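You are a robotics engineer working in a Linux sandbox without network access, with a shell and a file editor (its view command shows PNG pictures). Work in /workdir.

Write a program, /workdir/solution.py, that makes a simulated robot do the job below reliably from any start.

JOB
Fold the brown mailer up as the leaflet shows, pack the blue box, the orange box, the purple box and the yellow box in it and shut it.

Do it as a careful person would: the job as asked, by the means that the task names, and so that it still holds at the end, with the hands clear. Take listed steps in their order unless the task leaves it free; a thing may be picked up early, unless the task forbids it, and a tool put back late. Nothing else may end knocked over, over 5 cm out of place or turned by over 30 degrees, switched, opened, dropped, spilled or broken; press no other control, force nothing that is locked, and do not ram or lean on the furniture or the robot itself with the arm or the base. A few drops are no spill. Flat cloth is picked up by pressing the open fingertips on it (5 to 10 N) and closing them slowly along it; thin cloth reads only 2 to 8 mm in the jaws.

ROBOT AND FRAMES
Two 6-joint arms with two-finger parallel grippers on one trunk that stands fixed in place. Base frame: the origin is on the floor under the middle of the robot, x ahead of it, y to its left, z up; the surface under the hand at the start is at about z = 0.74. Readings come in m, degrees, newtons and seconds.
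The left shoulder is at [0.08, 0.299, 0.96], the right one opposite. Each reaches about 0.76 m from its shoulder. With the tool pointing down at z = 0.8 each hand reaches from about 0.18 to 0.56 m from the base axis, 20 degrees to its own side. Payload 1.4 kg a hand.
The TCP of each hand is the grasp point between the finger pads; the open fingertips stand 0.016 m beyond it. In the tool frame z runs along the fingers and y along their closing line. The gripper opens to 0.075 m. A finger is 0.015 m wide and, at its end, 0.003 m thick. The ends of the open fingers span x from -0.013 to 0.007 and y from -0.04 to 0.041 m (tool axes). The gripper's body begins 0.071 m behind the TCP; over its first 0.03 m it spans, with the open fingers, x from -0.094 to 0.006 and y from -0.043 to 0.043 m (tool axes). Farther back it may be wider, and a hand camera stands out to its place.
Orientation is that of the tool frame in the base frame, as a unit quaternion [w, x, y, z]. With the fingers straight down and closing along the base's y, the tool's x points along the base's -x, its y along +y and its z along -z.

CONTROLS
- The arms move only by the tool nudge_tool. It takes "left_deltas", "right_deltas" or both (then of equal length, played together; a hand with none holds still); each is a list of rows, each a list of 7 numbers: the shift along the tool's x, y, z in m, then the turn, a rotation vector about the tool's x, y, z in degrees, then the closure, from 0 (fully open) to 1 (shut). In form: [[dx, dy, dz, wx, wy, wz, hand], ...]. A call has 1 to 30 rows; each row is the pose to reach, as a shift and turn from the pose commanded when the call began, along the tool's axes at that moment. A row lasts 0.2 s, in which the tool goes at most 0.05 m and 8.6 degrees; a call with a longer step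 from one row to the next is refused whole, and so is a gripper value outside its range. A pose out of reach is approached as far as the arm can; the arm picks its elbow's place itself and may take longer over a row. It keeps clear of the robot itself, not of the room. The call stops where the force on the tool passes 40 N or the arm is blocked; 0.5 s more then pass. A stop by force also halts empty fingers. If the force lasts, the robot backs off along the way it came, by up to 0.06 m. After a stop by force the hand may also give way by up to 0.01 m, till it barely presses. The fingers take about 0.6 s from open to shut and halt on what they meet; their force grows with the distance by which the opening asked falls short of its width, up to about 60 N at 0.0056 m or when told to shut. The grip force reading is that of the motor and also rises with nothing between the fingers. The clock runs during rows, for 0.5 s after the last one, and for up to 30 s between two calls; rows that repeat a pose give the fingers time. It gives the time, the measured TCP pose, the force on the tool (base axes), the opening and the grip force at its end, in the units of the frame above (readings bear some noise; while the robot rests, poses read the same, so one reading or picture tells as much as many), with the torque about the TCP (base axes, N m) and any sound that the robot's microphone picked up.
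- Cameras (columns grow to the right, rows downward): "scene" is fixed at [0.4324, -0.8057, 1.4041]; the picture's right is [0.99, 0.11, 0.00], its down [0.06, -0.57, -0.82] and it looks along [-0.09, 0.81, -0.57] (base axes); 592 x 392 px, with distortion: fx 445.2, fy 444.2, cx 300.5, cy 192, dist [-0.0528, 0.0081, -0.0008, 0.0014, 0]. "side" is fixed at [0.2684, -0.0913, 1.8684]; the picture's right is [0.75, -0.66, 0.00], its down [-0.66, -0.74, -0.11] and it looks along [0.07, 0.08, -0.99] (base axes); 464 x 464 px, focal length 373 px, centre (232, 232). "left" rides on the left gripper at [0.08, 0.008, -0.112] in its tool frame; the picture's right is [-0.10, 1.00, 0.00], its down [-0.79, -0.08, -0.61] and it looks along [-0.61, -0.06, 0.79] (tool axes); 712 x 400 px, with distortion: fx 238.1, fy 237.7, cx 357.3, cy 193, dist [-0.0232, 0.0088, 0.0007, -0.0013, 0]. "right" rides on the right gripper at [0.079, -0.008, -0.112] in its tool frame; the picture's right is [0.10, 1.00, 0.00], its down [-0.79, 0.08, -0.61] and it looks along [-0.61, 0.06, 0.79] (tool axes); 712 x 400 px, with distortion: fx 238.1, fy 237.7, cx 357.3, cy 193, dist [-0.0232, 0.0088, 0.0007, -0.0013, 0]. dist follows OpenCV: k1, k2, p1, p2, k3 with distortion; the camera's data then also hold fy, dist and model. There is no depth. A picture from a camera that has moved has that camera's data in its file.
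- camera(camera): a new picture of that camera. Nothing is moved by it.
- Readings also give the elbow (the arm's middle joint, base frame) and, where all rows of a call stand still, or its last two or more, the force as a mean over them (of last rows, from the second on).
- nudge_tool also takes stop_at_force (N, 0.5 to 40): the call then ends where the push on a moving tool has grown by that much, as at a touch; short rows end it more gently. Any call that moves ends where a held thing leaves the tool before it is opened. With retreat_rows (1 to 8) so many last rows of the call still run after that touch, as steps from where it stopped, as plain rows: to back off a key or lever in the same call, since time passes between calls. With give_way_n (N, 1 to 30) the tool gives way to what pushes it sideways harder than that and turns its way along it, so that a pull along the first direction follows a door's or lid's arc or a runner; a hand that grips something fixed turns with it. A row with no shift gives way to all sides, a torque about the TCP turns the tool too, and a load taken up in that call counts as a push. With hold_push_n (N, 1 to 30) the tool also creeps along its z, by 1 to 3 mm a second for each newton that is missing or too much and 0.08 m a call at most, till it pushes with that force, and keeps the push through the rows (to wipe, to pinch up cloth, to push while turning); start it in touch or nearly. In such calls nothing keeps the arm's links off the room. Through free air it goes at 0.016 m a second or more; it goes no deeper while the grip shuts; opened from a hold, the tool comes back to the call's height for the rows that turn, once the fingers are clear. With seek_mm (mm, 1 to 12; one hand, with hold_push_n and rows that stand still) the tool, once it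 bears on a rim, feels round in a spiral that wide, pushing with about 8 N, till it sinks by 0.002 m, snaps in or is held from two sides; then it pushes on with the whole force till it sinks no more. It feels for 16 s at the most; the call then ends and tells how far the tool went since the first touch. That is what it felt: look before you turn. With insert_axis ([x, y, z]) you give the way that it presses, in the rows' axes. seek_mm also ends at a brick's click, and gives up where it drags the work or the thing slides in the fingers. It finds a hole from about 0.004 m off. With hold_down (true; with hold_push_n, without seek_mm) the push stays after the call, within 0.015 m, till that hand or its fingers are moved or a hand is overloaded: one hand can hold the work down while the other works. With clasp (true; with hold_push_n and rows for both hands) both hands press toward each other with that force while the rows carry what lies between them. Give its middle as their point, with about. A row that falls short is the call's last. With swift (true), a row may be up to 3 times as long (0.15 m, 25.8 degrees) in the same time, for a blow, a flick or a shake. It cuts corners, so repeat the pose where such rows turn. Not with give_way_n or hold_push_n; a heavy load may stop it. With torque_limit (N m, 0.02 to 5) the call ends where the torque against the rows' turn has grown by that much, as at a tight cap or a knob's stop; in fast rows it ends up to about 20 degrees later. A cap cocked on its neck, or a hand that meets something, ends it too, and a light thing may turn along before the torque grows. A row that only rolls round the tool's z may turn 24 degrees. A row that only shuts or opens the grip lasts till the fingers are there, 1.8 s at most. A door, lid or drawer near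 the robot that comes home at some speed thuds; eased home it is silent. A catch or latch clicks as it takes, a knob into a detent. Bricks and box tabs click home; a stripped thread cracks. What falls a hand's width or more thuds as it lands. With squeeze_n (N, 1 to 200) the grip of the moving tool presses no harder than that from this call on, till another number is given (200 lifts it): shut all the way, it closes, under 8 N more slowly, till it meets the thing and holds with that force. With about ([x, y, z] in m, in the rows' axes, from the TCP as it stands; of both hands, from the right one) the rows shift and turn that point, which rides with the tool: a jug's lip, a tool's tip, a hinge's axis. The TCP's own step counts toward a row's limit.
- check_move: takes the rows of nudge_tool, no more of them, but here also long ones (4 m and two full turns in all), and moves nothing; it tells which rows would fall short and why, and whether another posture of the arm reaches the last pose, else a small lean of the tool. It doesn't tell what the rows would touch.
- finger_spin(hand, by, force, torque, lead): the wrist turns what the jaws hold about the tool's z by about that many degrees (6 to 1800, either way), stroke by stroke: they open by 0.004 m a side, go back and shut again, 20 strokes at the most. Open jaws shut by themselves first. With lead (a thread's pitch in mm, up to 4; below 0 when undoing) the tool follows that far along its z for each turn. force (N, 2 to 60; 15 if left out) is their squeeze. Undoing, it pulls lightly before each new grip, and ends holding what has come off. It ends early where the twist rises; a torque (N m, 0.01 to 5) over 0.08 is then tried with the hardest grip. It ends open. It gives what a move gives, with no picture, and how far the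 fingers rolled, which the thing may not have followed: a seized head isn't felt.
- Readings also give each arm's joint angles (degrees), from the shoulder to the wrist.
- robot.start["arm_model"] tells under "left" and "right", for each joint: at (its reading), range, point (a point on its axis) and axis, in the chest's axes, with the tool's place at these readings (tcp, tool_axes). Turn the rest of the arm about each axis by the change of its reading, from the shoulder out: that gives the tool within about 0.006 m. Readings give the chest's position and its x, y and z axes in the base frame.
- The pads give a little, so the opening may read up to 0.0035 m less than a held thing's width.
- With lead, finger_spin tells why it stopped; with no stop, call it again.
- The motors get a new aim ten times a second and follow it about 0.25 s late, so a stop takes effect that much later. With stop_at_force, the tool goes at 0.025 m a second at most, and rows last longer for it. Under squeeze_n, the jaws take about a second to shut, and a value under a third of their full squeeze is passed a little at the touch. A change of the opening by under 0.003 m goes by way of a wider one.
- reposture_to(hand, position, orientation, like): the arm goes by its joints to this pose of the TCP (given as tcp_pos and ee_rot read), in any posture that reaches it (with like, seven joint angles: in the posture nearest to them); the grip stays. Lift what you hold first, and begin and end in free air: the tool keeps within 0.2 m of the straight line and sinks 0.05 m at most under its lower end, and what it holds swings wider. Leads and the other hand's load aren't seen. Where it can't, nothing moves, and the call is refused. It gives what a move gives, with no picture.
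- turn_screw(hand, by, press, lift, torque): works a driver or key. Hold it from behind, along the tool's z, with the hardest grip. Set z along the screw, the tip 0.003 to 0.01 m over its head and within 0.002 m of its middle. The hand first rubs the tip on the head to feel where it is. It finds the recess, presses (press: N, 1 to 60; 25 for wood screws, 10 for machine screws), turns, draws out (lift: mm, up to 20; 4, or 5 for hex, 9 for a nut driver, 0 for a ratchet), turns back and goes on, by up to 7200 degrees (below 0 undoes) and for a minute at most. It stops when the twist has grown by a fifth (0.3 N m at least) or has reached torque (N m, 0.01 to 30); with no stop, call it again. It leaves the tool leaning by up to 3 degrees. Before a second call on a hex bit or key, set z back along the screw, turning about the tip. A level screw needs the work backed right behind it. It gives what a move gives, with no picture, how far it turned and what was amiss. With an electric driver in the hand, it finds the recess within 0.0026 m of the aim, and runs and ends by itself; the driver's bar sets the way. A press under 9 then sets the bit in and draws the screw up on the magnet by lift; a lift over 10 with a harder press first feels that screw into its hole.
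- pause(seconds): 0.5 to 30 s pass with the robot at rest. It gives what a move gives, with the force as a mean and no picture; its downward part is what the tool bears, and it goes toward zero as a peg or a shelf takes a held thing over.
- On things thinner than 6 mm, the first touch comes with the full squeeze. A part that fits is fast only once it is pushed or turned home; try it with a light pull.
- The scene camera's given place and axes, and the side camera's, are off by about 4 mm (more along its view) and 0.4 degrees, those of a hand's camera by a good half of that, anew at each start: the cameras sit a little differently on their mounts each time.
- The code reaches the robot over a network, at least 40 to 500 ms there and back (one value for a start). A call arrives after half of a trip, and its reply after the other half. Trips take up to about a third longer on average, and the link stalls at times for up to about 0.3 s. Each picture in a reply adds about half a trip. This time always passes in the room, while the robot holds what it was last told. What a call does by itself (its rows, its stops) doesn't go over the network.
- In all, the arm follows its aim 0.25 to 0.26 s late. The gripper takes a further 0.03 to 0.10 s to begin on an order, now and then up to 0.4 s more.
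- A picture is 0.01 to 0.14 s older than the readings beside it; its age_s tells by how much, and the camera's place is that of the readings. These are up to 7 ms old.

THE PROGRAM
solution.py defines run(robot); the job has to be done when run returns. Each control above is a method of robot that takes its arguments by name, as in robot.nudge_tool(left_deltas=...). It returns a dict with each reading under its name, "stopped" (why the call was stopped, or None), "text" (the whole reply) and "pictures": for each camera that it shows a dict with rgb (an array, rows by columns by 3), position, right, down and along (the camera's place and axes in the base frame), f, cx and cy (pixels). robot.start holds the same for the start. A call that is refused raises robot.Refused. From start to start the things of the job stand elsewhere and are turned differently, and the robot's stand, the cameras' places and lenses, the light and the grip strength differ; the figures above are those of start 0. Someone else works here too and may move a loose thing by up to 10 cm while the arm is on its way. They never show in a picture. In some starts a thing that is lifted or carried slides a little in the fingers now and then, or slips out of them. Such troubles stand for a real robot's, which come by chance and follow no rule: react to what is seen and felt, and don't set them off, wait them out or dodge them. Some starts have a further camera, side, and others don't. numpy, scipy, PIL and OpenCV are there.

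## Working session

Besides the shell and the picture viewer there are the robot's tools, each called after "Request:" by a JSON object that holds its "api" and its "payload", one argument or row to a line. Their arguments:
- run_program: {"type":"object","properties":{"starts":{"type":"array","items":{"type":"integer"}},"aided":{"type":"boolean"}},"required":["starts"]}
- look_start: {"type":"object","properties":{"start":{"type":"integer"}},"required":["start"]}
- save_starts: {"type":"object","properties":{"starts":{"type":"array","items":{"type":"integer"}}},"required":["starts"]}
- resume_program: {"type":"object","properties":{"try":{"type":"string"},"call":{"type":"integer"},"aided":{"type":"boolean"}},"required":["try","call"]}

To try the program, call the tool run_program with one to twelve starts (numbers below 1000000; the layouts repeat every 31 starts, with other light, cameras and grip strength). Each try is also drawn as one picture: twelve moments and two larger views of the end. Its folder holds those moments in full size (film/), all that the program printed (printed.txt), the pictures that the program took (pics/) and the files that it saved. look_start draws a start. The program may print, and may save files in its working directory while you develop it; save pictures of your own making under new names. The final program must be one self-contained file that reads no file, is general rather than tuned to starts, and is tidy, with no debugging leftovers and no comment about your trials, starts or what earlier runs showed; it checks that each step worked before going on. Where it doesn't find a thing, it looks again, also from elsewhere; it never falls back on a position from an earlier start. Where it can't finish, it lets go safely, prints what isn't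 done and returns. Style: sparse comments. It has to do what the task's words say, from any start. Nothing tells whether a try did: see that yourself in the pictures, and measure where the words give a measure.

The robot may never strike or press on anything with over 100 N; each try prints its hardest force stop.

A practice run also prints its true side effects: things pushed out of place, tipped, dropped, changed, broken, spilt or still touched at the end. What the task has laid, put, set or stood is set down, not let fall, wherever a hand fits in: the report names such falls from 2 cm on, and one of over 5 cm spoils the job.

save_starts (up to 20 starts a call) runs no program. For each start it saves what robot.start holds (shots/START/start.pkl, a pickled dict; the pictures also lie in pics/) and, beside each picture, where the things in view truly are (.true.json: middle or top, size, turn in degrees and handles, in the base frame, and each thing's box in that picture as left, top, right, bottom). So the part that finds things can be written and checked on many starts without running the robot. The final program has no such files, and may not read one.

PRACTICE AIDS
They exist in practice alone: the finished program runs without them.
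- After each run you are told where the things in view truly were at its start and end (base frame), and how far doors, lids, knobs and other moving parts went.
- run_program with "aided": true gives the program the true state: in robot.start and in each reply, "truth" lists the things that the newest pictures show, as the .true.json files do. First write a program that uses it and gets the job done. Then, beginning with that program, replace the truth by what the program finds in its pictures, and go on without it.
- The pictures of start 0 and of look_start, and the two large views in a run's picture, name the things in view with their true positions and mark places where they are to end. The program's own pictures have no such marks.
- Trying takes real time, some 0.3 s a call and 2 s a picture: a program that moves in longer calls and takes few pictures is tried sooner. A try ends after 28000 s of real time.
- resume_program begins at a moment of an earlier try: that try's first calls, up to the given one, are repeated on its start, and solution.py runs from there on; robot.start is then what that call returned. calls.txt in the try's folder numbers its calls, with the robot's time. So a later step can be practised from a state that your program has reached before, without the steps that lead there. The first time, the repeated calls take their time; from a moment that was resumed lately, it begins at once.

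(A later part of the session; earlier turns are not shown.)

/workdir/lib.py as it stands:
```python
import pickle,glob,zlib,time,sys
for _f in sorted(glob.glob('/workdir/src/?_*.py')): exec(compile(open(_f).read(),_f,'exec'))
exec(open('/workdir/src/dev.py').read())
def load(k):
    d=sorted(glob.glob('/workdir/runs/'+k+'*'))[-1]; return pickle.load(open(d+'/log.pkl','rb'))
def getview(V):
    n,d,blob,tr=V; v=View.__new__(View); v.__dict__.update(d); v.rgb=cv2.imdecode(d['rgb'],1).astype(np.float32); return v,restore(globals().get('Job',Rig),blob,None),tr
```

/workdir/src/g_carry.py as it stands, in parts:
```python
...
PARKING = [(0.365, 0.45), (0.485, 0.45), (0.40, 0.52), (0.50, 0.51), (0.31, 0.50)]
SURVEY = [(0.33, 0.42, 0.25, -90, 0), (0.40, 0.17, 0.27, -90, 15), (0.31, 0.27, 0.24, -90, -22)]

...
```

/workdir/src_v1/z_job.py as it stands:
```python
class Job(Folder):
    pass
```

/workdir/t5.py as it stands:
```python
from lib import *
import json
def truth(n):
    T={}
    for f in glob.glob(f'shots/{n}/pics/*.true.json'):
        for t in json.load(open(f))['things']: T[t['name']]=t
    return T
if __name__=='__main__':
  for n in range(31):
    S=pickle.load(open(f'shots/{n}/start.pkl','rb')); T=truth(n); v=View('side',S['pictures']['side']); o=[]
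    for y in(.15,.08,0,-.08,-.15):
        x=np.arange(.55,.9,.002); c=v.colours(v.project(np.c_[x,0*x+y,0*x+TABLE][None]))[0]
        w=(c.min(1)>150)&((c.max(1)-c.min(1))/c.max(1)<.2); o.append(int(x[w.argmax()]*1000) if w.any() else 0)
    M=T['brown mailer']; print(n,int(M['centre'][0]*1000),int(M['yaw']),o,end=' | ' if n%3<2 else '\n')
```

```bash
cd /workdir && cat src/f_fold.py
```

```text
# ---------------------------------------------------------------- folding moves

class Folder(Rig):
    """The single folds. Each one bends its crease well past the angle wanted, since the card springs back."""

    def hold(self, seconds):
        self.robot.pause(seconds=seconds)

    def hover(self, s):
        return self.at(s, 185, -25, 110, -70, 15, 0, 50)

    def pin(self, s, u, v, hand, force=18):
        def at(w, down=0):
            return self.at(s, u, v, w, *hand, push=(0, 0, -down))
        self.go(s, at(85), at(14))
        self.go(s, at(3), at(6, force / 2), step=4)
        self.go(s, at(6, force))

    def unpin(self, s):
        goal = self.arm[s].goal
        self.go(s, goal.shifted(0 * Z), goal.shifted(0.08 * Z), step=15)

    def prise(self, s):
        """Lifts an inner wall by friction on its edge, so that it stays ajar; gives the table's height as felt."""
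        def at(u, w, inward=0, up=0, tilt=8):
            return self.at(s, u, 0, w, -90, 24, tilt, 40, 1, push=(-inward, 0, up))
        for _ in range(6):
            self.go(s, at(227, 12))
            self.go(s, at(226, 7), at(226, 1), at(226, 1.5, 0, -3), at(218, 1.5, 5, -3), step=4)
            edge, _, floor = self.fingertip(s)
            self.go(s, at(edge, 4, 6), at(edge - 2, 20, 6.5, 0.5, 2), at(edge - 8, 33, 8.5, -2, -2), step=7, wait=3)
            if abs(self.fingertip(s)[0] - edge + 9) < 8:
                self.go(s, at(edge - 1, 15, 6), at(edge, 11), at(228, 11), step=6)
                return floor - 3
        raise Failed("an inner wall would not come off the table")

    def raise_inner(self, s):
        """Bends an inner wall up at its outer crease, to serve as a handle."""
        def at(u, w, inward=0, up=0, tilt=55):
            return self.at(s, u, 0, w, -90, 10, tilt, 32, 1, push=(-inward, 0, up))
        self.go(s, at(230, 70, tilt=10))
        self.pin(-s, -40, 0, (-90, 12, 10), 18)
        self.go(s, at(228, 25, tilt=8))
        self.look(s)
        floor = self.prise(s)
        self.go(s, at(232, floor + 8))
        self.unpin(-s)
        self.pin(-s, -121, 0, (-90, 10, 29), 12)
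        self.go(s, *[at(*point) for point in ((226, floor + 5), (212, floor + 5, 1), (198, 12, 2, 2), (187, 19, 2, 3),
                                              (177, 26, 3, 3), (166, 29, 4, 2), (155, 28, 4.5, 1))], step=6)
        self.hold(3)
        self.go(s, at(175, 25), at(215, 20), at(230, 70, tilt=20), step=15)
        self.unpin(-s)

    def handle(self, s, lean, gap=0, w=22, tilt=0, down=0):
        return self.at(s, 159 + gap / 5 + tilt / 3, 0.4 * lean - 3, w, -90, lean, tilt, gap, push=(0, 0, -down))

    def take_handles(self, lean):
        self.both(lambda s: [self.handle(s, lean, 70), self.handle(s, lean)], wait=3)

    def rock(self, name, *stages, wait=0):
        """Tips the held blank over a crease. A stage is an angle and a shift ahead and up."""
        point, axis = self.crease(name)
        lean = -5 if name == "front" else 35
        self.both(lambda s: [self.handle(s, lean).turned(point, axis, -angle).shifted(vec(ahead, 0, up) * MM)
                             for angle, ahead, up in stages], wait=wait)

    def break_walls(self):
        """Lets the table bend the front and back walls far enough for a finger to get under them."""
        ahead = (0.465 - self.belief["pose"][0]) / MM
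        self.both(lambda s: [self.handle(s, 0, 70, 80)])
        self.take_handles(-5)
        self.rock("front", (0, 0, 15), (30, ahead / 2, 45), (35, ahead, 40), (35, ahead, 0), (55, ahead, 0),
                  (72, ahead, 0), wait=3)
        self.rock("front", (60, ahead, 30), (30, ahead / 2, 30), (0, 0, 15), (0, 0, 0))
        self.both(lambda s: [self.handle(s, -5, 70)])
        self.take_handles(35)
        self.rock("back", (30, -15, 0), (56, -30, 0), (30, -15, 0), (0, 0, 0))

    def drop_handle(self, s):
        self.go(s, self.handle(s, 35, 70), self.handle(s, 25, 70, 85))

    def pin_base(self, s, u=35):
        self.pin(s, u, -3, (-90, 27, 8, 30), 16)

    def brace(self, s, u=50):
        """Pins the floor and leans the fingers on the front wall, so that it can't tip inward."""
        self.pin(s, u, -20, (-65, 19, 4), 16)
        self.go(s, self.at(s, u, -20, 6, -65, 29, 4, push=(0, 0, -16)))

    def carry(self, x):
        """Lifts the mailer by its handles and sets it down square, x ahead of the robot."""
        self.both(lambda s: [self.handle(s, 30, 70, 80)])
        self.take_handles(30)
        held = {s: arm.pose().opened(0) for s, arm in self.arm.items()}
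        origin, skew = vec(*self.belief["pose"][:2], 0), self.skew()
        moved = {s: pose.turned(origin, Z, -skew).shifted(x * X - origin) for s, pose in held.items()}
        self.both(lambda s: [held[s].shifted(0.012 * Z), moved[s].shifted(0.012 * Z), moved[s]], step=6, swing=2)
        self.belief.x[:3] = x, 0, -np.pi / 2
        self.both(lambda s: [self.handle(s, 30, 70), self.handle(s, 30, 70, 80)])

    def skew(self):
        return wrap(np.degrees(self.belief["pose"][2]) + 90)

    def behind_lid(self, angle, u=64, force=0):
        radius = np.interp(angle, [50, 90, 135, 145], [176, 150, 70, 46])
        return self.at(-1, u, HALF_DEPTH + radius * cos(angle), 2 + radius * sin(angle), -90,
                       np.interp(angle, [15, 70], [25, 0]), np.interp(angle, [50, 125, 150], [60, 55, 28]),
                       push=(0, -force * sin(angle), force * cos(angle)))

    def fold_back(self):
        """The right hand holds the blank down while the left one sweeps the lid over."""
        at = self.behind_lid
        self.go(-1, self.at(-1, 180, 100, 100, -90, 20, 45), at(12, 150), at(4, 130), at(4))
        self.go(-1, *[at(angle, force=1.5) for angle in range(12, 83, 10)], at(60), at(40), step=20)
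        self.unpin(1)
        self.pin(1, 139, -20, (-90, 18, 30), 16)
        self.go(-1, *[at(angle, force=1.5) for angle in range(60, 121, 10)], step=15)
        self.go(-1, at(135, force=3), at(145, force=8), step=10)
        self.go(-1, at(152, force=15), at(160, force=21), step=3)
        self.hold(10)
        self.go(-1, *[at(angle) for angle in range(145, 59, -10)], at(60, 185), step=15)

    def ease_lid(self, s=-1):
        """Tips the upright lid back a little, to make room for the wrists."""
        def at(u, v):
            return self.at(s, u, v, 135, -90, 25, 10)
        self.go(s, self.hover(s), at(150, -20), at(70, -10), at(70, 84), at(70, 20), self.hover(s), step=20)

    def fold_front(self):
        def at(angle, force=0, clear=0):
            v, w = (-55 * cos(angle), 55 * sin(angle) - 14) if angle < 90 else (-42 * cos(angle), 42 * sin(angle))
            return self.at(-1, 30, v - HALF_DEPTH - 2 - clear, max(10, 2 + w), 0, 38,
                           np.interp(angle, [30, 120], [-20, -5]), push=(0, force * sin(angle), force * cos(angle)))
        self.unpin(1)
        self.pin(1, 50, 23, (-90, 36, 12), 18)
        self.go(-1, self.at(-1, 90, -130, 70, 0, 35, -20), at(28, 0, 22))
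        self.go(-1, at(28, 1), *[at(angle, 6) for angle in (50, 70, 90, 110, 130, 140)], step=9)
        self.go(-1, at(150, 12), at(155, 18), at(162, 24), step=3)
        self.hold(10)
        self.go(-1, at(140), *[at(angle, 0, 8) for angle in (120, 100, 80, 60)],
                self.at(-1, 60, -110, 85, 0, 35, -20), step=15)

    def nudge_front(self, start, end, force):
        def at(v, w=38, push=0):
            return self.at(-1, 80, v, w, 0, 38, -8, push=(0, push, 0))
        self.go(-1, at(start, 90), at(start))
        self.go(-1, at(end, push=force), at(start), step=8)
        self.go(-1, at(start, 90))

    def fold_ear(self, s, name):
        def at(angle, force=0, up=0, out=0):
            side = 1 if name == "back ear" else -1
            radius = np.interp(angle, [-60, 0, 60], [40, 40, 36] if side > 0 else [46, 36, 36])
            hand = (-90, np.interp(angle, [10, 45, 80], [-3, 14, 42]), np.interp(angle, [-45, -10, 20, 60], [38, 31, 32, 39])) if side > 0 else (
                0, 42, np.interp(angle, [-60, 0, 40, 110], [-18, -30, -25, -7]))
            return self.at(s, 100 + radius * cos(angle) + 5 * sin(angle) + out,
                           side * (57 - radius * sin(angle) + 5 * cos(angle)),
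                           np.interp(angle, [0, 90], [20 + 2 * side, 27]) + up, *hand,
                           push=(-force * sin(angle), -side * force * cos(angle), 0))
        self.go(s, at(0, 0, 65, 35), at(-70, 0, 55, 35), at(-70, 0, 5, 8), at(-65))
        self.go(s, at(-45), at(-20, 0.5), *[at(angle, 1.5) for angle in range(0, 141, 20)], step=10)
        self.hold(5)
        self.go(s, at(110), at(80), at(55), at(50, 0, 60, 25), step=15)

    def square_walls(self):
        """Pushes the front and back walls upright again, till their ears stand on the floor."""
        at = self.behind_lid
        self.go(-1, at(66, 185), at(66), at(80), at(98, force=1), at(80), at(68), at(68, 185), step=20)
        self.go(-1, self.hover(-1))
        self.nudge_front(-88, -60, 3)

    def raise_outer(self, s):
        def at(angle, gap=0, force=0, up=0):
            return self.at(s, HALF_WIDTH + 55 * cos(angle) + 1, 6, 22 + 55 * sin(angle) + up, -90, 35, 0, gap,
                           push=(-force * sin(angle), 0, force * cos(angle)))
        self.go(s, self.handle(s, 35, 70, 80), self.handle(s, 35, 70))
        self.go(s, at(0), wait=3)
        self.go(s, *[at(angle, 0, 2.5) for angle in range(15, 91, 15)], step=8)
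        self.hold(3)
        self.go(s, at(65), at(45))
        self.go(s, at(45, 50), at(45, 50, up=50))

    def roll_side(self, s):
        """One finger rolls the inner wall over the ears while the other backs the outer wall; then they pinch."""
        def at(u, w, gap=0, tilt=0, out=0, up=0):
            return self.at(s, u, 4, w, -90, 36, tilt, gap, -1, push=(out, 0, up))
        self.go(s, at(175, 115, 50, 10), at(170, 75, 50, 22))
        self.go(s, *[at(u, w, 50, 22, out, up) for u, w, out, up in (
            (140, 76, -1, 0), (110, 88, -2, 0), (85, 84, -2, -1), (70, 70, -1.5, -3), (65, 58, 0, -5), (66, 45, 1, -4))],
            step=8, wait=3)
        self.go(s, at(73, 33, 42, 14, 1, -4), at(82, 28, 28, 0, 0, -3), step=8)
        self.go(s, at(100, 28), wait=4)
        self.go(s, at(100, 28), wait=4, squeeze_n=7)
        self.go(s, at(100, 24, 0, 0, 3, -14), step=2, wait=2)
        self.go(s, at(100, 18))
        self.go(s, at(85, 18, 30), at(85, 85, 30), squeeze_n=200)

    def press_side(self, s):
        """Presses on the rolled wall; tells how many of its tabs clicked home."""
        def at(w, force=0):
            return self.at(s, 98, 0, w, -25, 25, push=(0, 0, -force))
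        self.go(s, at(85), at(68))
        self.go(s, at(58), at(60, 10), step=4)
        self.go(s, at(60, 26), wait=5)
        self.go(s, at(60), at(85))

    def fold_wing(self, s, gap=14):
        """One finger rolls the wing round to the lid's inside; the other ends behind the lid and backs it."""
        def at(angle, gap=60, force=0, radius=36):
            return self.at(s, 96 + radius * cos(angle), HALF_DEPTH - radius * sin(angle) + 5 * max(cos(angle), 0), 110,
                           0, 58, 0, gap, -1, push=(-force * sin(angle), -force * cos(angle), 0))
        self.go(s, self.at(s, 185, 40, 115, 0, 45, 0, 60), at(-25, radius=85), at(-35))
        self.go(s, *[at(angle, force=2.5) for angle in range(-20, 141, 20)], at(145, 34, 2), step=8)
        self.go(s, self.at(s, 66, HALF_DEPTH - 3, 110, 0, 58, 0, gap), wait=5)
        self.go(s, at(140, 40), at(110), at(80), at(70, radius=60), self.at(s, 185, 20, 115, 0, 45, 0, 60), step=15)

    def pin_floor(self, s):
        self.pin(s, 35, -8, (-90, 30, 6, 30), 17)

    def pin_wall(self, s):
        def at(w, down=0, u=100):
            return self.at(s, u, 0, w, -90, 15, 34, push=(0, 0, -down))
        self.go(s, at(100, u=150), at(70))
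        self.go(s, at(60), at(62, 10), step=4)
        self.go(s, at(62, 20))

    def fold_flap(self, s, start=0):
        """Holds the flap and swings the lid back under it, which also opens the way for packing."""
        flap, lid = self.crease("flap"), self.crease("lid")

        def at(angle, back=0, gap=0, out=0):
            return self.at(s, 42, HALF_DEPTH, 186 + out, 0, 30, 0, gap).turned(*flap, angle).turned(*lid, -back)
        self.go(s, self.at(s, 160, 30, 235, 0, 30, 0, 60), at(start, 0, 60, 48), at(start, 0, 60))
        self.go(s, at(start), wait=3)
        self.go(s, at(22, 2), at(45, 5), at(70, 20), at(95, 40), at(115, 55), at(132, 62), step=10)
        self.hold(5)
        self.go(s, at(100, 45), at(70, 30), step=10)
        self.go(s, at(70, 30, 40), at(70, 30, 40, 45))

    def on_lid(self, s, rise, tilt, gap, force=0, radius=85, clear=2):
        """The rear fingertip on the lid's outside, the other one ahead of it over the flap."""
        return self.at(s, 15, HALF_DEPTH - radius * cos(rise) + clear * sin(rise),
                       HEIGHT + 1.5 + radius * sin(rise) + clear * cos(rise), 0, 20, -tilt, gap, 1,
                       push=(0, -force * sin(rise), -force * cos(rise)))

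    def on_flap(self, s, rise, bend, tilt, force=0, radius=30, clear=2):
        """The front fingertip on the flap's outside, pushing toward the lid's hinge."""
        v = LID * cos(rise) + radius * cos(rise - bend) - clear * sin(rise - bend)
        w = LID * sin(rise) + radius * sin(rise - bend) + clear * cos(rise - bend)
        return self.at(s, 15, HALF_DEPTH - v, HEIGHT + 1.5 + w, 0, 20, -tilt, 39, -1,
                       push=force * unit([0, v, -w]) - min(force, 1.5) * Z)

    def lower_lid(self, s):
        def at(rise, force=0, radius=88, clear=2):
            return self.on_lid(s, rise, np.interp(rise, [55, 116], [0, 18]), OPEN, force, radius, clear)
        rise = self.lid_rise()
        self.go(s, self.at(s, 160, 30, 220, 0, 25, 0, OPEN), at(rise, clear=35).shifted(0.07 * Z), at(rise, 0, 95, 35))
        self.go(s, at(100, 0, 90, 16), at(85, 1, 90, 8), *[at(rise, 1.5) for rise in (70, 55, 40, 25)], step=10)
        self.go(s, at(40), at(55), at(65), at(65).shifted(0.04 * Z), step=12)

    def lid_rise(self):
        return 180 - self.belief.angle("back") - self.belief.angle("lid")

    def tuck_flap(self, s):
        self.go(s, self.on_flap(s, 68, 70, 0).shifted(0.03 * Z), self.on_flap(s, 68, 70, 0))
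        self.go(s, *[self.on_flap(s, *stage) for stage in (
            (55, 70, 0), (44, 72, 6, 1), (38, 85, 12, 2), (35, 100, 18, 3.5), (34, 115, 23, 4.2), (27, 115, 30, 4.2),
            (19, 114, 37, 4.2))], step=4, swing=3)

    def press_lid(self, s):
        def at(rise, tilt, gap, force):
            return self.on_lid(s, rise, tilt, gap, force, 78)
        self.go(s, at(18, 28, 55, 2), at(16, 0, 55, 2), at(10, 0, 55, 4), at(4, 0, 55, 5), at(2, 0, 55, 7),
                step=5, swing=4)
        self.hold(8)
        self.go(s, at(2, 0, OPEN, 0), at(2, 0, OPEN, 0).shifted(0.09 * Z), step=10)
```

```bash
cd /workdir && cat src/z_job.py src/dev.py exp/j1.py exp/common.py build.py; cat lg fm
```

```text
# ---------------------------------------------------------------- the job

CALIBRATION = [(0.37, 0.13, 0.12, -80, 0, 10), (0.41, 0.11, 0.08, 0, 25), (0.42, 0.11, 0.08, 45, 18, -18),
               (0.39, 0.09, 0.06, -80, 10, 42), (0.41, 0.13, 0.07, -45, 30)]


class Job(Packer):
    def find_blank(self, views):
        pose, score = locate_blank(views)
        self.belief.reset(self.belief.part["pose"], pose, [0.012, 0.012, 0.06])
        return self.belief.absorb(views)

    def follow_blank(self, views):
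        """Fits the flat blank where it was; finds it anew if it has been moved."""
        x, P = self.belief.x.copy(), self.belief.P.copy()
        if self.belief.absorb(views) < 0.45:
            self.belief.x, self.belief.P = x, P
            self.find_blank(views + self.views(*[name for name in self.fixed if name not in [v.name for v in views]]))

    def survey(self):
        """Finds everything; the blank's outline, seen from many postures, also calibrates arms and cameras."""
        seen = []
        for stand in SURVEY + CALIBRATION:
            self.both(lambda s: [above(s, *stand, gap=OPEN * (stand in SURVEY))])
            views = self.views(-1, 1) + ([] if seen else self.views(*self.fixed))
            (self.follow_blank if seen else self.find_blank)(views)
            seen += views
        for view in seen:
            self.belief.seat(view)
        self.leaflet = find_leaflet([view for view in seen if view.name in HANDS])
        for name in self.spot(BOXES, seen[:2 * len(SURVEY) + len(self.fixed)]):
            self.search(name)

    def make_room(self):
        for name in sorted(BOXES, key=lambda name: -abs(self.boxes[name][1])):
            for _ in range(4):
                if abs(self.boxes[name][1]) > 0.42 and 0.3 < self.boxes[name][0] < 0.51:
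                    break
                self.both(lambda s: [self.aside(s)])
                self.park(name)

    def square_blank(self):
        """Slides the blank in front of the robot, lid away, short of the leaflet."""
        far = min(self.leaflet[abs(self.leaflet[:, 1]) < 0.09, 0], default=1)
        goal = vec(np.clip(far - 0.282, 0.362, 0.385) + MIDDLE[1], 0, 0)
        for _ in range(12):
            self.both(lambda s: [above(s, 0.37, 0.2, 0.15, -75, 5)])
            self.find_blank(self.views(-1, 1, *self.fixed))
            shift = (goal - self.belief.shape().place(0, MIDDLE)) * [1, 1, 0]
            if abs(shift[0]) < 0.007 and abs(shift[1]) < 0.02 and abs(self.skew()) < 3:
                return
            if abs(self.skew()) > 45:
                shift[0] += min(0, far - 0.25 - goal[0])
            self.drag(shift / max(1, np.linalg.norm(shift) / 0.13), -np.clip(self.skew(), -42, 42))
        raise Failed("the blank would not slide into place")

    def observe(self, *free, **angles):
        """Takes a new look at the mailer with the fixed cameras and from these hands."""
        self.move({s: [self.hover(s)] for s in free})
        self.belief.loosen(8, 3)
        return self.look(*free, *self.fixed)

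    def expect(self, spread, angles):
        for name, angle in angles.items():
            self.belief.expect(name, angle, spread)

    def make_handles(self):
        for s in (1, -1):
            self.raise_inner(s)
            self.expect(8, {("top", s): 47})
            self.expect(2, {("inner", s): 4})
            self.observe(-1, 1)

    def raise_walls(self):
        self.break_walls()
        self.drop_handle(1)
        self.pin_base(1)
        self.drop_handle(-1)
        self.expect(5, {"front": 33, "back": 15, ("top", 1): 56, ("top", -1): 56})
        self.expect(2, {("inner", 1): 9, ("inner", -1): 9})
        self.observe(-1)
        self.fold_back()
        self.ease_lid()
        self.expect(5, {"back": 84, ("back ear", 1): -44, ("back ear", -1): -44, ("top", 1): 50})
        self.expect(2, {"lid": 0})
        self.unpin(1)
        self.observe(-1, 1)
        self.carry(0.418)
        self.observe(-1, 1)
        self.fold_front()
        self.unpin(1)
        self.expect(5, {"front": 96, "back": 84, ("front ear", 1): -43, ("front ear", -1): -43})
        self.observe(-1, 1)

    def fold_ears(self):
        self.carry(0.402)
        for s in (1, -1):
            self.observe(-1, 1)
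            self.brace(-s)
            for name in ("back ear", "front ear"):
                self.fold_ear(s, name)
                self.expect(5, {(name, s): 86})
            self.unpin(-s)
            self.expect(5, {"front": 84, "back": 85})
        self.observe(-1, 1)
        self.pin_base(1)
        self.square_walls()
        self.unpin(1)
        self.expect(3, {"front": 92, "back": 92})
        self.observe(-1, 1)

    def roll_sides(self):
        for s in (-1, 1):
            self.pin_base(-s, 40)
            self.raise_outer(s)
            self.heard = ""
            self.roll_side(s)
            if self.heard.count("click") < 2:
                self.press_side(s)
            self.unpin(-s)
            self.expect(1, {("outer", s): 89.6, ("top", s): 82, ("inner", s): 98,
                            ("front ear", s): 90, ("back ear", s): 90})
            self.expect(2, {"front": 91, "back": 90})
            self.observe(-1, 1)
            if "click" not in self.heard:
                raise Failed("a side wall did not click home")

    def fold_lid(self):
        for s in (1, -1):
            self.pin_floor(-s)
            self.fold_wing(s)
            self.unpin(-s)
            self.expect(5, {("wing", s): 90})
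            self.expect(3, {"lid": 0})
            self.observe(-1, 1)
        self.pin_wall(1)
        self.fold_flap(-1)
        self.unpin(1)
        self.expect(6, {"lid": -20, "flap": 68})
        self.expect(3, {"back": 84})
        self.observe(-1, 1)

    def shut(self):
        self.pin_wall(1)
        self.lower_lid(-1)
        self.tuck_flap(-1)
        self.press_lid(-1)
        self.unpin(1)
        self.expect(3, {"lid": 90, "back": 90, "flap": 89})
        self.observe(-1, 1)
import pickle, time, base64, traceback, zlib
np.set_printoptions(precision=1, suppress=True, linewidth=220)
SHORT = {'front wall':'F','back wall':'B','lid':'L','tuck flap':'T'}
for _s in ('left','right'):
    for _a,_b in (('front ear','fe'),('back ear','be'),('outer wall','o'),('wall top','t'),('inner wall','i'),('lid wing','w')): SHORT[_s+' '+_a]=_s[0]+_b
KNOWN=('time_s','tcp_pos','ee_rot','contact_force','wrist_torque','finger_gap','finger_force','joint angles','elbow','chest','joints allow')
FING={}; BIAS=vec(.0025,-.0018,0)
class Dev:
    def __init__(s, robot):
        s.r=robot; s.start=robot.start; s.Refused=robot.Refused; s.n=0; s.log=[]; s.marks={}; s.rig=None; s.out=open('dev.txt','w'); s.truth=robot.start.get('truth',[]); s.views=[]; s.t0=time.time(); s.T={}; s.m0=99; s.A0={}; s.keep=s.out
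        s.take(robot.start)
    def take(s,r):
        s.truth=r.get('truth',[])
        for t in s.truth: s.T[t['name']]=t
        s.A={SHORT[t['name'][13:]]:t['now'] for t in s.truth if 'now' in t}
        M=s.T.get('brown mailer')
        if M and M['tilt']<4:
            ev=turn(Z,M['yaw'])[:,1]
            for t in s.truth:
                k=SHORT.get(t['name'][13:],'')
                if k[1:] in('fe','be','w'):
                    a=vec(t['axis'])*(1 if k[0]=='l' else -1); g=np.degrees(np.arctan2(a[2],a@ev))
                    s.A.setdefault({'fe':'F','be':'B','w':'BL'}[k[1:]],((-g if k[1]=='f' else g)+60)%360-60)
    def say(s,*a): print(' '.join(map(str,a)).replace('-0 ','0 ').replace('-0)','0)'),file=s.out,flush=True)
    def tr(s):
        ch={k:v for k,v in sorted(s.A.items()) if abs(v-s.A0.get(k,0))>1.5}; s.A0.update(ch); o=' '.join('%s%.0f'%kv for kv in ch.items())
        for t in s.truth:
            if t['name']=='brown mailer' and s.rig is not None:
                m=np.r_[s.rig.local(vec(t["centre"])+BIAS),wrap(t['yaw']-np.degrees(s.rig.belief['pose'][2]))]
                if abs(m-getattr(s,'m0',99)).max()>1.6: s.m0=m; o='M(%.0f %.0f %.0f y%.0f)%s '%(*m,' tilt%s'%t['tilt'] if t.get('tilt') else '')+o
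        return o
    def __getattr__(s,name):
        f=getattr(s.r,name)
        def call(**kw):
            r=f(**kw); s.n+=1; s.take(r); known()
            s.log.append((s.n,name,kw,{k:v for k,v in r.items() if k!='pictures'},{k:(a.sent,a.aim) for k,a in s.rig.arm.items()},s.rig.belief.x.copy()))
            if name=='nudge_tool':
                o='%d'%s.n
                for k,a in s.rig.arm.items():
                    a.read(r)
                    if a.name+'_deltas' in kw:
                        P=a.pose(); k2=FING.get(k,0)*-k; g=s.rig.local(a.goal.p+k2*a.goal.R[:,1]*a.goal.gap/2*MM); p=s.rig.local(P.p+k2*P.R[:,1]*P.gap/2*MM); F=s.rig.local(a.force*MM)-s.rig.local(0*X)
                        o+=' %s(%.0f %.0f %.1f)e(%.0f %.0f %.0f)F(%.0f %.0f %.0f)g%.0f'%(a.name[0].upper(),*p,*(p-g),*F,a.gap)
                o+=''.join(' MISS%.0f'%(a.miss*1000) for a in s.rig.arm.values() if a.name+'_deltas' in kw and a.miss>.002)
                ex=[l for l in r['text'].split('\n') if not any(k in l.split(':')[0] for k in KNOWN+('mean force',))]
                s.say(o,s.tr(),*ex)
            return r
        return call
    def mark(s,name):
        s.marks[name]=(s.n,dump(s.rig)); s.say('== mark',name,s.n,'real %.0f'%(time.time()-s.t0))
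def plain(o):
    if isinstance(o,(Belief,Chain,Arm,Pose)): return ('@'+type(o).__name__,plain({k:v for k,v in o.__dict__.items() if not(isinstance(o,Arm) and k in('belief','chain'))}))
    if isinstance(o,dict): return {k:plain(v) for k,v in o.items()}
    return o
def unplain(o):
    if isinstance(o,tuple) and o and isinstance(o[0],str) and o[0][0]=='@':
        c=globals()[o[0][1:]]; x=c.__new__(c); x.__dict__.update(unplain(o[1])); return x
    if isinstance(o,dict): return {k:unplain(v) for k,v in o.items()}
    return o
def dump(rig): return zlib.compress(pickle.dumps(plain({k:v for k,v in rig.__dict__.items() if k not in('robot','heard')})))
def restore(cls,blob,robot):
    rig=cls.__new__(cls); rig.__dict__.update(unplain(pickle.loads(zlib.decompress(blob)))); rig.robot=robot; rig.heard=''
    for a in rig.arm.values(): a.belief=rig.belief; a.chain=rig.belief.chains[a.name]
    return rig
def nm(n): return {'front':'F','back':'B','lid':'L','flap':'T'}.get(n,n) if isinstance(n,str) else 'lr'[n[1]>0]+''.join(w[0] for w in n[0].split())
def est(B): return ' '.join('%s%.0f(%.0f)'%(nm(n),B.angle(n),B.spread(n)) for n in NAMES if abs(B.angle(n))>1)
_view=Rig.view
def view(self,name,picture=None):
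    v=_view(self,name,picture); d=dict(v.__dict__); d['rgb']=cv2.imencode('.png',v.rgb.astype(np.uint8))[1]
    D.views.append((D.n,d,dump(self),D.truth)); D.say('   pic#%d'%(len(D.views)-1),v.name,D.tr()); return v
Rig.view=view
_at=Rig.at
def at(self,s,u,v,w,camera,lean=0,tilt=0,gap=0,finger=0,push=(0,0,0)):
    FING[s]=finger; return _at(self,s,u,v,w,camera,lean,tilt,gap,finger,push)
Rig.at=at
def dev_run(robot,cls,body,state=None):
    global D
    D=Dev(robot)
    if state: D.n,blob=pickle.loads(base64.b64decode(state)); D.rig=restore(cls,blob,D)
    else: D.rig=cls(D)
    try: body(D.rig)
    except Exception as e: D.out=D.keep; D.say('EXC',repr(e),[(f.name,f.lineno) for f in traceback.extract_tb(e.__traceback__)][1:])
    D.mark('end'); pickle.dump((D.log,D.marks,D.views),open('log.pkl','wb'))
KN={}
def known():
    for k,v in D.A.items(): KN[k]=v
def instrument(*names):
    def wrapm(n):
        f=getattr(Job,n)
        def g(self,*a,**k):
            out=D.out; D.out=D.full; print('--',n,*a,file=D.full)
            try: res=f(self,*a,**k)
            finally:
                D.out=out; ch={k:v for k,v in sorted(KN.items()) if abs(v-LASTA.get(k,0))>2 and k!='BL'}; LASTA.update(ch)
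                if n!='observe': D.say(D.n,n,*[x*1000 if isinstance(x,np.ndarray) else '%.0f'%x if isinstance(x,float) else x for x in a],merr(self),' '.join('%s%.0f'%kv for kv in ch.items()))
            if n=='observe': D.say('  obs#%d %.2f'%(len(D.views)-1,res or 0),merr(self),' '.join('%s%+.0f'%(nm(p),self.belief.angle(p)-KN.get(nm(p),0)) for p in NAMES[1:] if abs(self.belief.angle(p)-KN.get(nm(p),0))>5)); D.marks[str(D.n)]=(D.n,dump(self))
            return res
        setattr(Job,n,g)
    D.full=open('full.txt','a'); globals()['LASTA']={}
    for n in names: wrapm(n)
def merr(r):
    t=D.T.get('brown mailer')
    return 'M(%.0f %.0f %.0f)'%(*r.local(vec(t['centre']))[:2],wrap(t['yaw']-np.degrees(r.belief['pose'][2]))) if t else ''
def berr(r):
    return ' '.join('%s(%.0f %.0f %.0f)'%(k[0],*(b[:2]-D.T[k+' box']['centre'][:2])*1000,wrap(b[2]-D.T[k+' box']['yaw'],180)) for k,b in r.boxes.items() if k+' box' in D.T)
def body(r):
    instrument('survey','park','drag','raise_inner','observe')
    r.survey(); D.say(berr(r),'far',min(r.leaflet[abs(r.leaflet[:,1])<.09,0],default=1)); D.mark('survey')
    r.make_room(); D.say(berr(r)); D.mark('room')
    mute(); r.square_blank(); D.out=D.keep; D.say(r.belief['pose']*[1000,1000,57.3],merr(r),berr(r)); D.mark('square')
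def mv(s,*p,**k):
    D.rig.go(s,*p,**k)
def mv2(f,**k):
    D.rig.both(f,**k)
def calib(r):
    if D.n: return
    B=r.belief
    V=[r.view(n,p) for n,p in r.robot.start['pictures'].items()]
    B.x[:3]=locate_blank([v for v in V if v.name in r.fixed])[0]
    for v in V: B.absorb(v)
    for a in [(130,-20,120,-80,0,10),(110,20,70,0,25),(110,30,80,45,18,-18),(90,0,50,-80,10,42),(130,20,60,-45,30)]:
        r.move({s:[r.at(s,*a)] for s in(-1,1)}); D.say(r.look(-1),r.look(1))
    D.say([np.degrees(B[h,'zero']) for h in HANDS],[B[h,'mount']*1000 for h in HANDS])
    D.mark('calib')
def now(n): return D.T['brown mailer '+n]['now'] if D.T else 0
def mute(): D.keep=D.out; D.out=open('full.txt','a')
def loud(*a): print(*a,file=getattr(D,'keep',None),flush=True)
def pin(r,s,u,v,N=18,cam=0,lean=35,gap=65):
    h=lambda w,N=0: r.at(s,u,v,w,cam,lean,0,gap,push=(0,0,-N))
    mv(s,h(40),h(12)); mv(s,h(3),h(6,N),step=4)
def unpin(r,s,up=40):
    g=r.arm[s].goal; mv(s,g.shifted(0*Z),g.shifted(up*MM*Z),step=15)
def fix(r,o=(.0025,-.0018)):
    if D.T: t=D.T['brown mailer']; r.belief.x[:3]=t['centre'][0]+o[0],t['centre'][1]+o[1],np.radians(t["yaw"]-.2)
def snap(r,name,*who):
    r.move({s:[r.hover(s)] for s in who or(-1,1)}); mute()
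    for n in(-1,1,'scene'): r.view(n)
    D.out=D.keep; D.mark(name)
def full():
    D.m0=99; return D.tr()+' '.join('%s%.0f'%kv for kv in sorted(getattr(D,'A0',{}).items()) if abs(kv[1]-LAST.get(kv[0],0))>2 and not LAST.update([kv]))
LAST={}
def boxed(r):
    E=r.belief.expect
    for n in NAMES[1:]:
        if n not in('lid','flap') and n[0]!='wing': E(n,90,2)
def q(f,*a,**k): mute(); f(*a,**k); D.out=D.keep; D.A0={}; D.m0=99; D.say(f.__name__,*a,D.tr())
import sys,glob,pickle,base64
exp=sys.argv[1]
src=''.join(open(f).read() for f in sorted(glob.glob('src/?_*.py')))
if exp=='final':
    open('solution.py','w').write(src.rstrip()+'\n');sys.exit()
state=None
if len(sys.argv)>2:
    d=glob.glob('runs/'+sys.argv[2]+'*')[0];m=pickle.load(open(d+'/log.pkl','rb'))[1][sys.argv[3]];state=base64.b64encode(pickle.dumps(m)).decode();print(d,'call',m[0])
src+=open('src/dev.py').read()+open('exp/common.py').read()+open(f'exp/{exp}.py').read()+f'\ndef run(robot):\n    dev_run(robot,globals().get("Job",Rig),body,{state!r})\n'
compile(src,'solution.py','exec');open('solution.py','w').write(src)
#!/bin/bash
d=$(ls -d runs/${1}* | tail -1); cut -c1-${2:-190} $d/dev.txt
#!/bin/bash
d=$(ls -d runs/${1}* | tail -1); python3 -c "
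import cv2;im=cv2.imread('$d/film.png');cv2.imwrite('v/a.png',im[${2:-0}:${3:-600}])"
```

```bash
cd /workdir && sed -i 's/(0.31, 0.27, 0.24, -90, -22)\]/(0.30, 0.27, 0.22, -90, -6)]/' src/g_carry.py && cat t8.py && cat dry.py && python3 t8.py 4 28 16 && python3 build.py j1
```

```text
from dry import *
import dry
from t5 import truth
for n in map(int,sys.argv[1:]):
    T=truth(n); M=T['brown mailer']; print('layout',n)
    D=dry.D=Fake(n); r=D.rig=Job(D); r.belief.x[:3]=(*M['centre'][:2],np.radians(M['yaw']))
    r.boxes={k:vec(*T[k+' box']['centre'][:2],T[k+' box']['yaw']) for k in BOXES}
    r.views=lambda *a:[]; r.spot=lambda *a:[]; r.holds=lambda *a:True; r.find_blank=r.follow_blank=lambda *a:1
    def drag(sh,tw):
        m=r.belief.shape().place(0,MIDDLE); Job.drag(r,sh,tw); r.belief.x[2]+=np.radians(tw); r.belief.x[:2]+=(m+sh-r.belief.shape().place(0,MIDDLE))[:2]
    r.drag=drag
    try: r.survey(); r.make_room(); r.square_blank()
    except Failed as e: print(e)
"""dry.py exp [x y yaw] : kinematic dry run of exp body"""
from lib import *
from scipy.spatial import cKDTree
import io
def cyl(a,b,r,n=10,d=.012):
    a,b=vec(a),vec(b);z=unit(b-a);x=unit(np.cross(z,[.3,.5,.81]));y=np.cross(z,x);t=np.linspace(0,2*np.pi,n,endpoint=False)
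    ring=np.outer(np.cos(t),x)+np.outer(np.sin(t),y)
    return np.vstack([a+(b-a)*k+r*ring for k in np.linspace(0,1,int(np.linalg.norm(b-a)/d)+2)]+[a+.5*r*ring,b+.5*r*ring])
def hand_pts(gap,s):
    F=[]
    for d in np.arange(0,78,4.):
        lo=-8-.66*d; th=3+.25*d
        for x in np.linspace(lo,7,int((7-lo)/5)+1):
            for k in(-1,1): F+=[(x,k*gap/2,-d),(x,k*(gap/2+th),-d)]
    Bd=[(x,y,z) for x in np.linspace(-94,6,11) for y in np.linspace(-43,43,9) for z in(-87,-101)]
    o=np.vstack([vec(Bd)*MM,cyl((-.044,0,-.1),(-.044,0,-.21),.03),cyl((-.02,0,-.128),(.088,-s*.008,-.128),.013,6,.008)])
    return vec(F)*MM,o
def arm_pts(ch,q,gap,s):
    p,R,ax,pt=ch.fk(q);F,H=hand_pts(gap,s)
    A=np.vstack([cyl(pt[4]+.01*ax[4],pt[4]-.06*ax[4],.031),cyl(pt[3]-.035*ax[3],pt[3]+.035*ax[3],.033),cyl(pt[3],pt[4]-.03*ax[4],.03),cyl(pt[2],pt[3],.033),cyl(pt[2]-.04*ax[2],pt[2]+.04*ax[2],.04)])
    return F@R.T+p,H@R.T+p,A,cyl(pt[1],pt[2],.035)
def boxd(P,lo,hi): return np.linalg.norm(np.maximum(0,np.maximum(vec(lo)-P,P-vec(hi))),axis=1).min()
import os; VERB=os.environ.get('F')
CO,_v,_u=np.nonzero(MASKS[:,::3,::3]); CP=np.c_[_u*3-300,_v*3-300,0*_u+1.5]*MM
class Fake:
    Refused=RuntimeError
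    def __init__(s,n=16):
        s.start=pickle.load(open(f'shots/{n}/start.pkl','rb')); s.rep=dict(s.start); s.n=0; s.T={}; s.A=__import__('collections').defaultdict(lambda:90); s.frames=[]; s.quiet=False; s.out=s.keep=None
    def say(s,*a):
        if not s.quiet: print(*a)
    def mark(s,n): s.say('== mark',n)
    def tr(s): return ''
    def pause(s,**k): return s.rep
    def nudge_tool(s,**kw):
        s.n+=1; r=s.rig; bad=[]; arms={}
        for k,a in r.arm.items():
            rows=kw.get(a.name+'_deltas')
            if rows:
                d=np.diff(np.vstack([np.zeros(7),rows]),axis=0)
                Rs=[np.eye(3)]+[expm(np.radians(w[3:6])) for w in rows]
                if np.linalg.norm(d[:,:3],axis=1).max()>.05 or max(np.linalg.norm(logm(u.T@v)) for u,v in zip(Rs,Rs[1:]))>.15: bad.append('LONGROW')
                m=max(a.trace,key=lambda t:t[1])
                if m[1]>.001: bad.append('%s MISS %.0f q%s'%(a.name,m[1]*1000,np.degrees(m[0]).round()))
                lim=min(min((t[0]-a.chain.low).min(),(a.chain.high-t[0]).min()) for t in a.trace)
                if lim<.06 and m[1]<=.001: bad.append('%s LIMIT'%a.name)
                ld=np.degrees(a.chain.yielding(a.aim,a.goal.push))
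                ld=abs(np.degrees(a.lead(a.goal.push))).max()/(abs(ld).max()+1e-9)
                if 0<ld<.93: bad.append('LEAD%.2f'%ld)
                arms[k]=a.trace; a.trace=[]
                s.rep[a.name+'_joint angles']=np.insert(np.degrees(a.aim),2,0); s.rep[a.name+'_finger_gap']=a.goal.gap*MM
        n=max(map(len,arms.values())); da=dc=dt=9; touch={}; tree=cKDTree(r.belief.shape().place(CO,CP))
        for i in sorted(set(list(range(0,n,3))+[n-1])):
            P={k:arm_pts(a.chain,*( (arms[k][i][0],arms[k][i][2]) if k in arms else (a.sent,a.goal.gap)),k) for k,a in r.arm.items()}
            da=min(da,cKDTree(np.vstack(P[1])).query(np.vstack(P[-1]),distance_upper_bound=.06)[0].min())
            for k in arms:
                dc=min(dc,boxd(np.vstack(P[k][:3]),(-.08,-.44,.80),(.168,.44,.85))); P[k]=arm_pts(r.arm[k].chain,arms[k][i][3],arms[k][i][2],k)
                for j,lim in((0,.003),(1,.012),(2,.015)):
                    d,ix=tree.query(P[k][j],distance_upper_bound=lim)
                    for o in set(CO[ix[d<lim]]):
                        if j or VERB: key='LR'[k>0]+'fha'[j]+':'+nm(NAMES[o]); touch[key]=min(touch.get(key,9),d[d<lim][CO[ix[d<lim]]==o].min())
                dt=min(dt,np.vstack(P[k][1:3])[:,2].min()-TABLE)
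        if da<.035: bad.append('arms %.0f'%(da*1000))
        if dc<.035: bad.append('chest %.0f'%(dc*1000))
        if dt<.015: bad.append('table %.0f'%(dt*1000))
        bad+=['%s %.0f'%(k,v*1000) for k,v in touch.items()]
        s.frames.append((P,r.belief.x.copy()))
        if bad:
            fr=[f for f in traceback.extract_stack() if f.name not in('move','mv','mv2','nudge_tool','go','both')][-1]
            s.warn=getattr(s,'warn',0)+1
            if s.warn<40: print(s.n,'%s:%d'%(fr.name,fr.lineno),*bad)
        s.rep.update(text='',stopped=None); return s.rep
def _rows(self,poses,f=Arm.rows):
    self.trace=[];sv=self.solve
    def solve(pose,seed):
        q,m=sv(pose,seed); self.trace.append((q+self.chain.yielding(q,pose.push),m,pose.gap,q)); return q,m
    self.solve=solve; o=f(self,poses); del self.solve; return o
Arm.rows=_rows
def draw(r,calls,out='v/a.png'):
    from mont import mont
    ims=[]
    for c in calls:
        P,x=r.robot.frames[c-1]; r.belief.x=x; sh=r.belief.shape()
        L=lambda p:(p-vec(*x[:2],TABLE))@expm(Z*x[2])/MM
        for i,j,oy in((0,1,270),(0,2,370),(1,2,370)):
            im=np.full((400,500,3),255,np.uint8); px=lambda p:np.round(L(p)[:,[i,j]]*[1,-1]+[250,oy]).astype(np.int32)
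            for k,col in((-1,(200,100,0)),(1,(0,0,200))):
                for u,v in px(np.vstack(P[k])): cv2.circle(im,(int(u),int(v)),1,col,-1)
            for n,o in enumerate(OUTLINE): cv2.polylines(im,[px(sh.place(n,np.c_[o,0*o[:,0]+1.5]*MM))],True,(0,120,0),1,cv2.LINE_AA)
            cv2.putText(im,str(c),(3,14),0,.5,(0,0,0)); ims.append(im)
    mont(ims,3,.8,out)
def make(x=.38,y=0,yaw=-90):
    global D
    D=Fake(); r=D.rig=globals().get('Job',Rig)(D); r.belief.x[:3]=(x,y,np.radians(yaw))
    r.look=lambda *a,**k:200; r.view=lambda *a:None
    for s,a in r.arm.items():
        a.q=a.solve(r.at(s,170,0,100,-45,20),a.q)[0]; D.rep[a.name+'_joint angles']=np.insert(np.degrees(a.q),2,0); a.adopt()
    return r
if __name__=='__main__':
    for f in('common',sys.argv[1]): exec(compile(open(f'exp/{f}.py').read(),f,'exec'))
    calib=loud=lambda *a:0
    r=make(*map(float,sys.argv[2:5])); body(r); print(D.n,'calls')
    if sys.argv[5:]: draw(r,list(map(int,sys.argv[5:])))
layout 4
35 pick:102 chest 35
36 settle:71 chest 26
37 pick:112 chest 27
43 set_down:124 right LIMIT
layout 28
layout 16
1 survey:26 right LIMIT
```

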